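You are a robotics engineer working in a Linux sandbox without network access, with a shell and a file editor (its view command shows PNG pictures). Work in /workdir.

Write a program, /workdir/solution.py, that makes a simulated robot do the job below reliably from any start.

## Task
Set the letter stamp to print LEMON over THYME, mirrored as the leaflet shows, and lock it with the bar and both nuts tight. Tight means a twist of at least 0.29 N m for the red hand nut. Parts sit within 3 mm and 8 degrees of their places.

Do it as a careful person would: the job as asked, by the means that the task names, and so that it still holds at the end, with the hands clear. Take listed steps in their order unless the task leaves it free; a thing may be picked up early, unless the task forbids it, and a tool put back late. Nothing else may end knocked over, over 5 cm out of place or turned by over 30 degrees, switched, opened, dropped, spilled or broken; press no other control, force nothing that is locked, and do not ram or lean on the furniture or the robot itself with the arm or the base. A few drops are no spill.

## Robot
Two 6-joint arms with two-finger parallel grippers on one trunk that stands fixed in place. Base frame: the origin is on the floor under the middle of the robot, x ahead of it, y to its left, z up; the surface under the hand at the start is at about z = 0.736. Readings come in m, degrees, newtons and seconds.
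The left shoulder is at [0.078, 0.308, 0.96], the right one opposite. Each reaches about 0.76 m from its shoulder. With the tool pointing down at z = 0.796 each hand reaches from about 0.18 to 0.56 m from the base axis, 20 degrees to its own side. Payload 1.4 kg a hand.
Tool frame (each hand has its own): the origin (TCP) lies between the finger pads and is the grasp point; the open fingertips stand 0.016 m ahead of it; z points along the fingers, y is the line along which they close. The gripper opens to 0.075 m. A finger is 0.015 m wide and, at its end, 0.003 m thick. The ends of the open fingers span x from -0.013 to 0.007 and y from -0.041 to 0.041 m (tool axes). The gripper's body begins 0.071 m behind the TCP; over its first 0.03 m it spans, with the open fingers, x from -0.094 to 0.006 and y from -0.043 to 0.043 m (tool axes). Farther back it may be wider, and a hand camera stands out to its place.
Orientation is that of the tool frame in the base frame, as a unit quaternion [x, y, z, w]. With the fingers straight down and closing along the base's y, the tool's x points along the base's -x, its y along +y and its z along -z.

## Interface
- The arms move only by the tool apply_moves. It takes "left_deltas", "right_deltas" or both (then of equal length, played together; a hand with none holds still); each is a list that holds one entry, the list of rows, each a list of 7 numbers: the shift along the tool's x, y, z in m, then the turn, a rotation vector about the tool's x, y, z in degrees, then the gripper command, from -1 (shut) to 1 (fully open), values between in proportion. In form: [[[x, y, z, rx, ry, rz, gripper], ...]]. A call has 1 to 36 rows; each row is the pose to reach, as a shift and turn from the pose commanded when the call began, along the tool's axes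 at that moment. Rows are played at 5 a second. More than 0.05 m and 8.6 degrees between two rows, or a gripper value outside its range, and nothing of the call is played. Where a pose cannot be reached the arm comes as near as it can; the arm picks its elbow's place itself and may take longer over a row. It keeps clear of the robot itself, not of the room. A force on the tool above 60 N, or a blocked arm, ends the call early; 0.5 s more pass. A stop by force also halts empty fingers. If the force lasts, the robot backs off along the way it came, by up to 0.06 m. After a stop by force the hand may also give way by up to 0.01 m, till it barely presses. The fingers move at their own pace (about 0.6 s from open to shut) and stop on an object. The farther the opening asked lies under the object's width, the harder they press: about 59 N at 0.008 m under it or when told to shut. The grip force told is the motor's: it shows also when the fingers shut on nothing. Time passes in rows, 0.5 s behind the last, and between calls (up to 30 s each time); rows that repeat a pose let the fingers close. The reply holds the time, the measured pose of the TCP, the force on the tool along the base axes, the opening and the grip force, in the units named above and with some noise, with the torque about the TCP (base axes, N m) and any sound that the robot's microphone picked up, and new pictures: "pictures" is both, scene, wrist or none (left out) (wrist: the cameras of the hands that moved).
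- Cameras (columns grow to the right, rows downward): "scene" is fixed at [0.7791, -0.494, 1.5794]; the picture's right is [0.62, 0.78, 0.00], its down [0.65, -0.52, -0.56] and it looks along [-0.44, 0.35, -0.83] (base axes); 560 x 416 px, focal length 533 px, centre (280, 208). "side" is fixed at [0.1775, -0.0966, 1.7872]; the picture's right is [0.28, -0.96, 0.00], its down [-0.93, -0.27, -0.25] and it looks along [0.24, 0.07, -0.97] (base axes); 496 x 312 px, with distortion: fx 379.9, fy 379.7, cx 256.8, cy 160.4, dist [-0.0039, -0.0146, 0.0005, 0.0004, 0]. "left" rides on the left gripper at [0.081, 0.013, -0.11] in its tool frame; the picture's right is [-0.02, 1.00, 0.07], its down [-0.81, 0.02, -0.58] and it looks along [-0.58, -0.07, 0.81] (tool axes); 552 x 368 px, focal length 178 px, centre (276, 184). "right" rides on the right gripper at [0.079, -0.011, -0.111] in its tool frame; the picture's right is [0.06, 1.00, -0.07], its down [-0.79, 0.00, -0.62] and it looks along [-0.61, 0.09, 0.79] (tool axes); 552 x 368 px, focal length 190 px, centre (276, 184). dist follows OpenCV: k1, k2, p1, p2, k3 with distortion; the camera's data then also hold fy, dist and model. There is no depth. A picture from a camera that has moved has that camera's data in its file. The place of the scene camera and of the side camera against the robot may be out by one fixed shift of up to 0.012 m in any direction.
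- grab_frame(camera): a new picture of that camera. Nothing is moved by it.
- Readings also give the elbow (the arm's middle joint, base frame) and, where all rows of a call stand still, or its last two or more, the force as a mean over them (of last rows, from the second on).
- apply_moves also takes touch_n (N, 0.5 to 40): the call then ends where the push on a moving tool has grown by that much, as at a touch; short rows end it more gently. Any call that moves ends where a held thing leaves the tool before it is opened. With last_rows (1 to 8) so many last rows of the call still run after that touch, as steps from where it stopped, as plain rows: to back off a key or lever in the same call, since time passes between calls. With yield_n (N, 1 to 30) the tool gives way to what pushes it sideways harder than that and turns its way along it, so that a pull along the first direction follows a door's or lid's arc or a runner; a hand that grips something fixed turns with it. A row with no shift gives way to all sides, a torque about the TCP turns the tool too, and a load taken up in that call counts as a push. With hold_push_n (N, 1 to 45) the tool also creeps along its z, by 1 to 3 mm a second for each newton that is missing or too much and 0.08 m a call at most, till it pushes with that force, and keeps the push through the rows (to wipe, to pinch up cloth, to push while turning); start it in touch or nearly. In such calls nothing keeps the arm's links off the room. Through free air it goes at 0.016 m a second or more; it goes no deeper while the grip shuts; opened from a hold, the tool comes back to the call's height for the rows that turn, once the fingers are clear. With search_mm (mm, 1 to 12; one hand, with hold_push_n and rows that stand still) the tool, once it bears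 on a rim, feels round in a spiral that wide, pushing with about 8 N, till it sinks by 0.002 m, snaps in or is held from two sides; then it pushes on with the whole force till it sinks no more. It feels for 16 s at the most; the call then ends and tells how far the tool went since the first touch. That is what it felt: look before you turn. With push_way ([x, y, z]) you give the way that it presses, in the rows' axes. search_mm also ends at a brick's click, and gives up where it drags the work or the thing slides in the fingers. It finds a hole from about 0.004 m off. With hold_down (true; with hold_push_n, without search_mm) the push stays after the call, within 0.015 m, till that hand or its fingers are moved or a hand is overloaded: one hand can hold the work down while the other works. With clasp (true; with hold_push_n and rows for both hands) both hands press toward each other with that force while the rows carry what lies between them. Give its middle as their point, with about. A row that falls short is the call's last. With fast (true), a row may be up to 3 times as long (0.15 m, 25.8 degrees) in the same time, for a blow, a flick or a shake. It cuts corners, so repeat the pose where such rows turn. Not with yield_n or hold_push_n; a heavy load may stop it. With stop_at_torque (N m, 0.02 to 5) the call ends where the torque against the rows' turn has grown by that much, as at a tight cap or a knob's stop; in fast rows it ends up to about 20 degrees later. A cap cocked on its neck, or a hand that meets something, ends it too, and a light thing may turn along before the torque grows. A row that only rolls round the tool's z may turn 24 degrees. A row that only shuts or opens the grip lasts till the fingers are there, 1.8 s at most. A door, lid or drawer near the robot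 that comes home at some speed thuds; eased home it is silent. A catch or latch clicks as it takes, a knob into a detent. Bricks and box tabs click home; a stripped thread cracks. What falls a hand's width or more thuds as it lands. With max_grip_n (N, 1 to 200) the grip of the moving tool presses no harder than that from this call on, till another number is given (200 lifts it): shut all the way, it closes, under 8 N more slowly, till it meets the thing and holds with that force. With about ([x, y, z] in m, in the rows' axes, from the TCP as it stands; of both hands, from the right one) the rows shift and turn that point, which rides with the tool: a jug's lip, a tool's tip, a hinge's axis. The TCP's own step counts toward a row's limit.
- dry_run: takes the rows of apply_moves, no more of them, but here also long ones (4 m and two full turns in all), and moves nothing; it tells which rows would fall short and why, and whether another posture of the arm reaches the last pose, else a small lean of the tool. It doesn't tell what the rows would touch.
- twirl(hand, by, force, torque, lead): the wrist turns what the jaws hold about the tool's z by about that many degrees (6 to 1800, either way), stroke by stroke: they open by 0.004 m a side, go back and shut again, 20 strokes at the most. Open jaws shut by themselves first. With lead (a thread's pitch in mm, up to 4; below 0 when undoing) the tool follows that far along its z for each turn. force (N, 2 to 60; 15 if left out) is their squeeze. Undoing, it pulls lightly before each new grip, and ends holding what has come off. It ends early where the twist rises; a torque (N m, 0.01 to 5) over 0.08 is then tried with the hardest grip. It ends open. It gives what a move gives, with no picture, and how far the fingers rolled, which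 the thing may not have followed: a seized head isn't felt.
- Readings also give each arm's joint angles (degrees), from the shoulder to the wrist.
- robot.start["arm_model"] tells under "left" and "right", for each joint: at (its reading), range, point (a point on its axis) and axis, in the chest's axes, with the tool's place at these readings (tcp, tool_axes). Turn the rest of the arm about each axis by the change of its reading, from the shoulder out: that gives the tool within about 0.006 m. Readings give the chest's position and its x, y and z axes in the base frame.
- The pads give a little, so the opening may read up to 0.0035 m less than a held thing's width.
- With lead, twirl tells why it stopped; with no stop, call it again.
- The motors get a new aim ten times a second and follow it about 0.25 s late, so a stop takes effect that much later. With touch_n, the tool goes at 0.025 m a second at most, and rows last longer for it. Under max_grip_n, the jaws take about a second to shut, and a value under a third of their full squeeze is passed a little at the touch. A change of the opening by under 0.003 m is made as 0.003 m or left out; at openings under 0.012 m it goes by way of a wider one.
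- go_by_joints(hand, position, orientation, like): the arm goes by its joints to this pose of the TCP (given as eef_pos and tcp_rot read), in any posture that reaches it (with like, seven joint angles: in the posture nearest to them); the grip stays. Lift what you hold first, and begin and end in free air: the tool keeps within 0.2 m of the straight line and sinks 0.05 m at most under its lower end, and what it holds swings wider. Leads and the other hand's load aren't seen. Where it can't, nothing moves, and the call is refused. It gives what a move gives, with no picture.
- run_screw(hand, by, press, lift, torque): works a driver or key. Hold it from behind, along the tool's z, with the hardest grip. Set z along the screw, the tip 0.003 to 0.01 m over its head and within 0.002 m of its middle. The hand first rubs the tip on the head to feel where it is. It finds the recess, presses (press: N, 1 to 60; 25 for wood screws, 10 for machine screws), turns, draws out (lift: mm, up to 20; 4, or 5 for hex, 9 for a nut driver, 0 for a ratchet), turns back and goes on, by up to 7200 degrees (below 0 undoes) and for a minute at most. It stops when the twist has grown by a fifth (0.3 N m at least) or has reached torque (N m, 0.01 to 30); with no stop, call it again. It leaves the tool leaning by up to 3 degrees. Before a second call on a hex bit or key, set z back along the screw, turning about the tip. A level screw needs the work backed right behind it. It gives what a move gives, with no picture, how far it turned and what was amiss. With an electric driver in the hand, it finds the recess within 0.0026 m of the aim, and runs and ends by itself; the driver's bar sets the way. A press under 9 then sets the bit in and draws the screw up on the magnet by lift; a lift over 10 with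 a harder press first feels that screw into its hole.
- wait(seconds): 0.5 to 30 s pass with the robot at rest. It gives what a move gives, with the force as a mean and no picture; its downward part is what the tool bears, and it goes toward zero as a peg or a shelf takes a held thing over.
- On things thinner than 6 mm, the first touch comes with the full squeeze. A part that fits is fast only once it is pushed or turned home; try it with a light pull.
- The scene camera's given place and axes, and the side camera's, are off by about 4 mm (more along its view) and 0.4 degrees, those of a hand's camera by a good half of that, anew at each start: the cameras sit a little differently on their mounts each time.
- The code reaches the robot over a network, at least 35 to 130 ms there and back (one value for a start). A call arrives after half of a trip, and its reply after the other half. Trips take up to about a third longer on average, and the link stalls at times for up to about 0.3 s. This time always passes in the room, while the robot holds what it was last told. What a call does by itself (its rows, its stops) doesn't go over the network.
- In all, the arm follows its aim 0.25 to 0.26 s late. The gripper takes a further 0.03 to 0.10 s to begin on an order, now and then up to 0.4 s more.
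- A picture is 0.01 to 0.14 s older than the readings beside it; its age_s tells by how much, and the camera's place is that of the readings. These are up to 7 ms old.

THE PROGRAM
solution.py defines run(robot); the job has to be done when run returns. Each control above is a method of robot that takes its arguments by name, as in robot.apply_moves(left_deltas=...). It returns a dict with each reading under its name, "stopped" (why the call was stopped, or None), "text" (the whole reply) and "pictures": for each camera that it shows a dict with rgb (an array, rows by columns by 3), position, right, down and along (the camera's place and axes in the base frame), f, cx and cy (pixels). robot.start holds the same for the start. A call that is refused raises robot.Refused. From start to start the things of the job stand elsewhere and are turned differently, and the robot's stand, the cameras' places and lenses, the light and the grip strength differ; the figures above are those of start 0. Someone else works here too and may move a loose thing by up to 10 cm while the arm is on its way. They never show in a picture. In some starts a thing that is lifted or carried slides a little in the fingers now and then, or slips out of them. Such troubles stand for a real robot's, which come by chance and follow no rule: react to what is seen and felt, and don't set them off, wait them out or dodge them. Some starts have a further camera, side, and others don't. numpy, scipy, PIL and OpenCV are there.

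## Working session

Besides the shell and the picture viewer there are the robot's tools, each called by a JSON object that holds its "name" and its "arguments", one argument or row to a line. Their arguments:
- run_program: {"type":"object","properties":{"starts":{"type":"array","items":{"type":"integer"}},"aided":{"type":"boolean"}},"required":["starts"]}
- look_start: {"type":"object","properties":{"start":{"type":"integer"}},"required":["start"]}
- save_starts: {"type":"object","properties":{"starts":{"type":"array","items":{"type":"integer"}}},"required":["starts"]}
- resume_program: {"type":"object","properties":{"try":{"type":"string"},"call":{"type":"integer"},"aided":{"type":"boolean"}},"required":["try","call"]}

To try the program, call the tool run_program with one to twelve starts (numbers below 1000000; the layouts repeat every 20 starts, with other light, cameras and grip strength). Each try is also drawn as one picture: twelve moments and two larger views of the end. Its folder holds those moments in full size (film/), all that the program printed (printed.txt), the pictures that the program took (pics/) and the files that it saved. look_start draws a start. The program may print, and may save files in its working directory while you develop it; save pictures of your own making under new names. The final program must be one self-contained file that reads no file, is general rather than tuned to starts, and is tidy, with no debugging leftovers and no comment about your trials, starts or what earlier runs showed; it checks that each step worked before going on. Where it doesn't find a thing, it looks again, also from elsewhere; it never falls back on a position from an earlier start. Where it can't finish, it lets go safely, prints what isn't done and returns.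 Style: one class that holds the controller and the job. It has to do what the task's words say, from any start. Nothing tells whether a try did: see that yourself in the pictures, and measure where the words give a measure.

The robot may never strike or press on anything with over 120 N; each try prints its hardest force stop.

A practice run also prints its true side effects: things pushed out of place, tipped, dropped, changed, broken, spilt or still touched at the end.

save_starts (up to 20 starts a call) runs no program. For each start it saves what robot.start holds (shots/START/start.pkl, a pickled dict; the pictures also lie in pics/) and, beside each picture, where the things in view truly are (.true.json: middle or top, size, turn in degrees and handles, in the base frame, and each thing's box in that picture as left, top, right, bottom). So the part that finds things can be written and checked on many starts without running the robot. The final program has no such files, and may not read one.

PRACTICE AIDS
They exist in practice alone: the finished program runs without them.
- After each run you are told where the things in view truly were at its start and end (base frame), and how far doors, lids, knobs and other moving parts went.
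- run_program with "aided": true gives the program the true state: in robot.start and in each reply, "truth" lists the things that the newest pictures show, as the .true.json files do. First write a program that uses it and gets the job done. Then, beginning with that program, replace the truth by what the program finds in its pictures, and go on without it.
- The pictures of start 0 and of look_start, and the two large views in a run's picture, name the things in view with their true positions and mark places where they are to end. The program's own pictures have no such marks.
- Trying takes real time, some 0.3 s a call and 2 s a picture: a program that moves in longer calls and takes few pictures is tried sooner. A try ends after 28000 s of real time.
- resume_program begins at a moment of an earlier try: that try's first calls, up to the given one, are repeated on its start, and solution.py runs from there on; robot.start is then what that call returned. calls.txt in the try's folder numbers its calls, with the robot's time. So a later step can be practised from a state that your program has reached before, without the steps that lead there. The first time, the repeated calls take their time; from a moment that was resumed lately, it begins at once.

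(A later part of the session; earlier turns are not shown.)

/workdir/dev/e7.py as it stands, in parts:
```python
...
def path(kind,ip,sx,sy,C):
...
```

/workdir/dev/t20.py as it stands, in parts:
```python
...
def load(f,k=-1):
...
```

View /tmp/L.png

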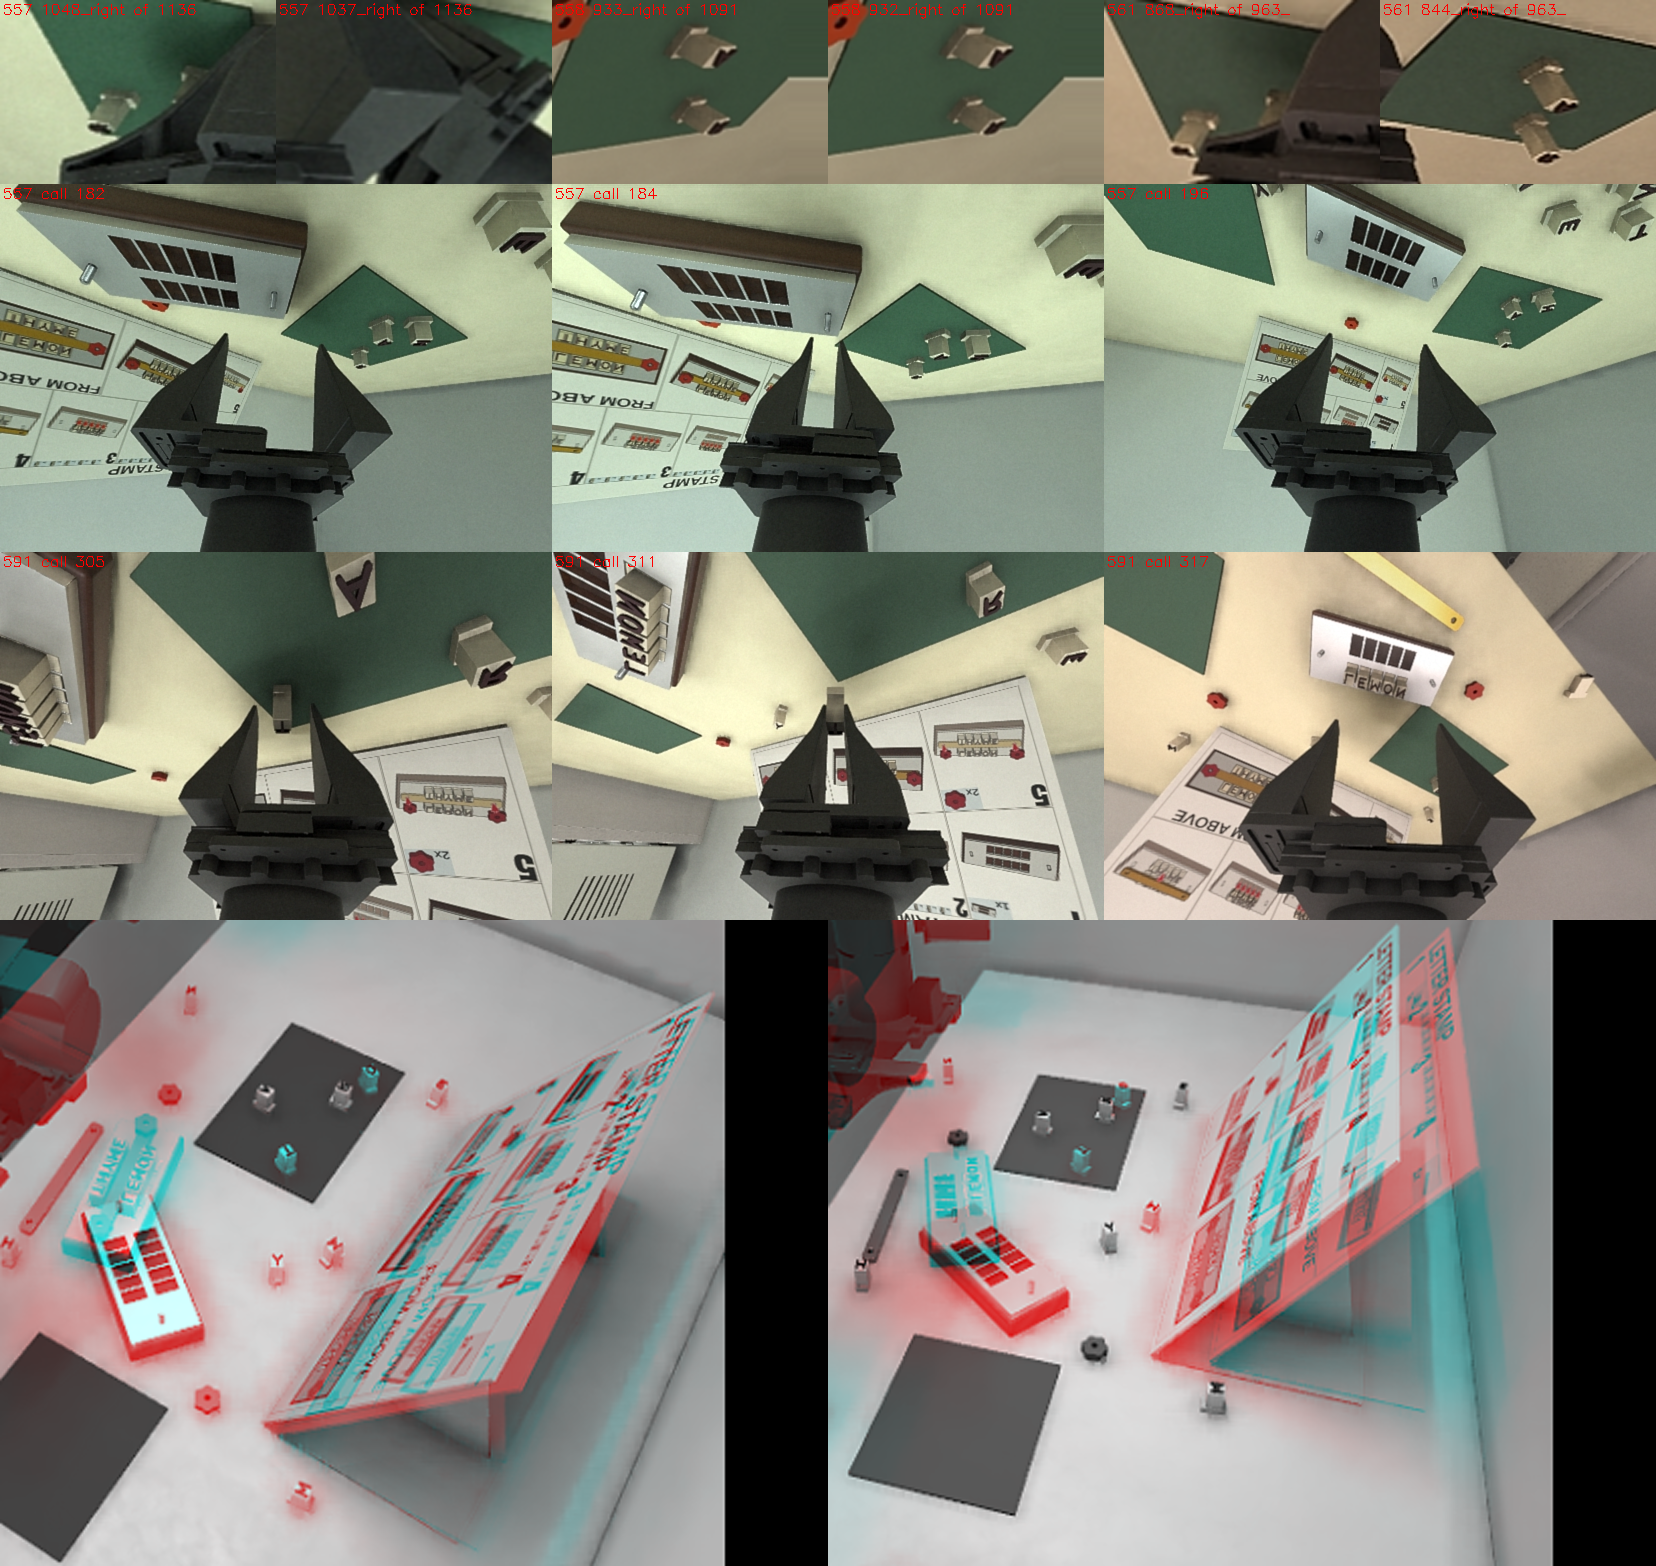

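```bash
cd /workdir; cat > /tmp/l2.py <<'E'
import json,glob,os,cv2,numpy as np
d='runs/062_start557';P=np.array((0.598,0.027,0.771));out=[]
N=sorted([os.path.basename(f)[:-4] for f in glob.glob(d+'/pics/*.png')],key=lambda n:int(n.split('_')[0]))
for n in N[::-1]:
    p=json.load(open(f'{d}/pics/{n}.json'));v=P-p['position'];z=v@p['along']
    if z<0.05: continue
    u=p['cx']+p['f']*(v@p['right'])/z;w=p['cy']+p['f']*(v@p['down'])/z
    if not(5<u<547 and 5<w<363): continue
    r=int(0.07*p['f']/z)
    c=cv2.resize(cv2.getRectSubPix(cv2.imread(f'{d}/pics/{n}.png'),(2*r,2*r),(float(u),float(w))),(160,160),interpolation=cv2.INTER_CUBIC)
    cv2.putText(c,n,(2,14),0,0.5,(0,255,255),1);out.append(c)
    if len(out)==32: break
cv2.imwrite('/tmp/L2.png',np.vstack([np.hstack(out[i:i+8]) for i in range(0,32,8)]+[cv2.imread(d+'/film.png')[400:]]))
E
python /tmp/l2.py; cmp solution.py runs/062_start557/solution.py && echo same; grep -nE "open\(|pickle|note\(|#dev" solution.py
```

```text
same
```

View /tmp/L2.png

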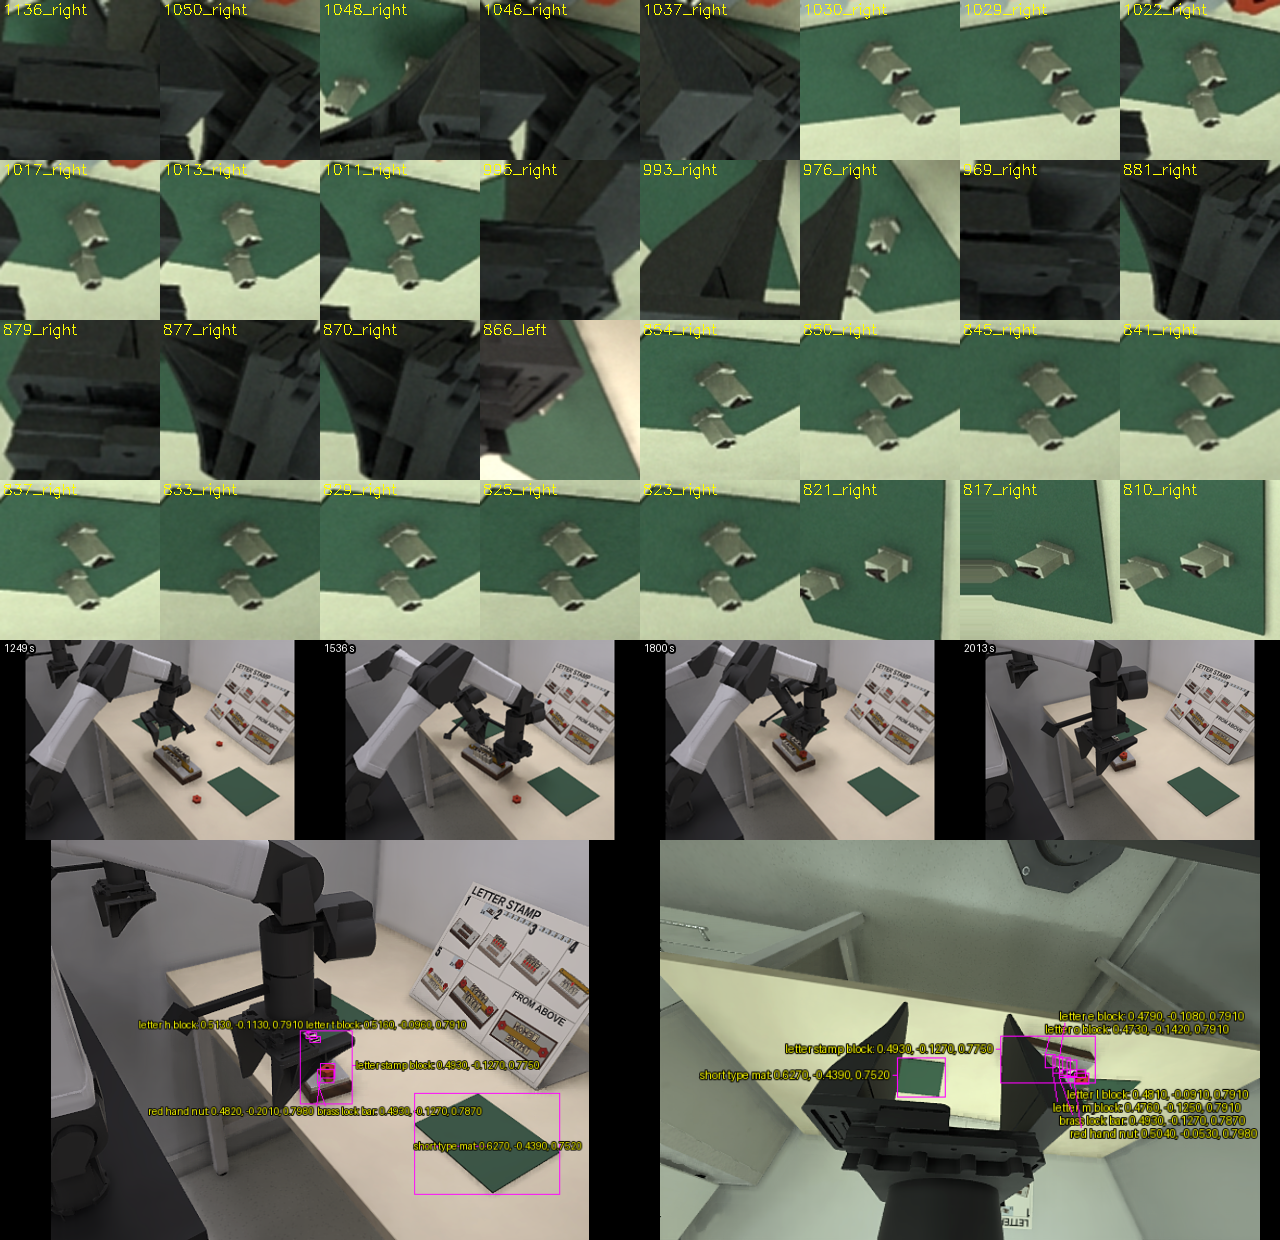

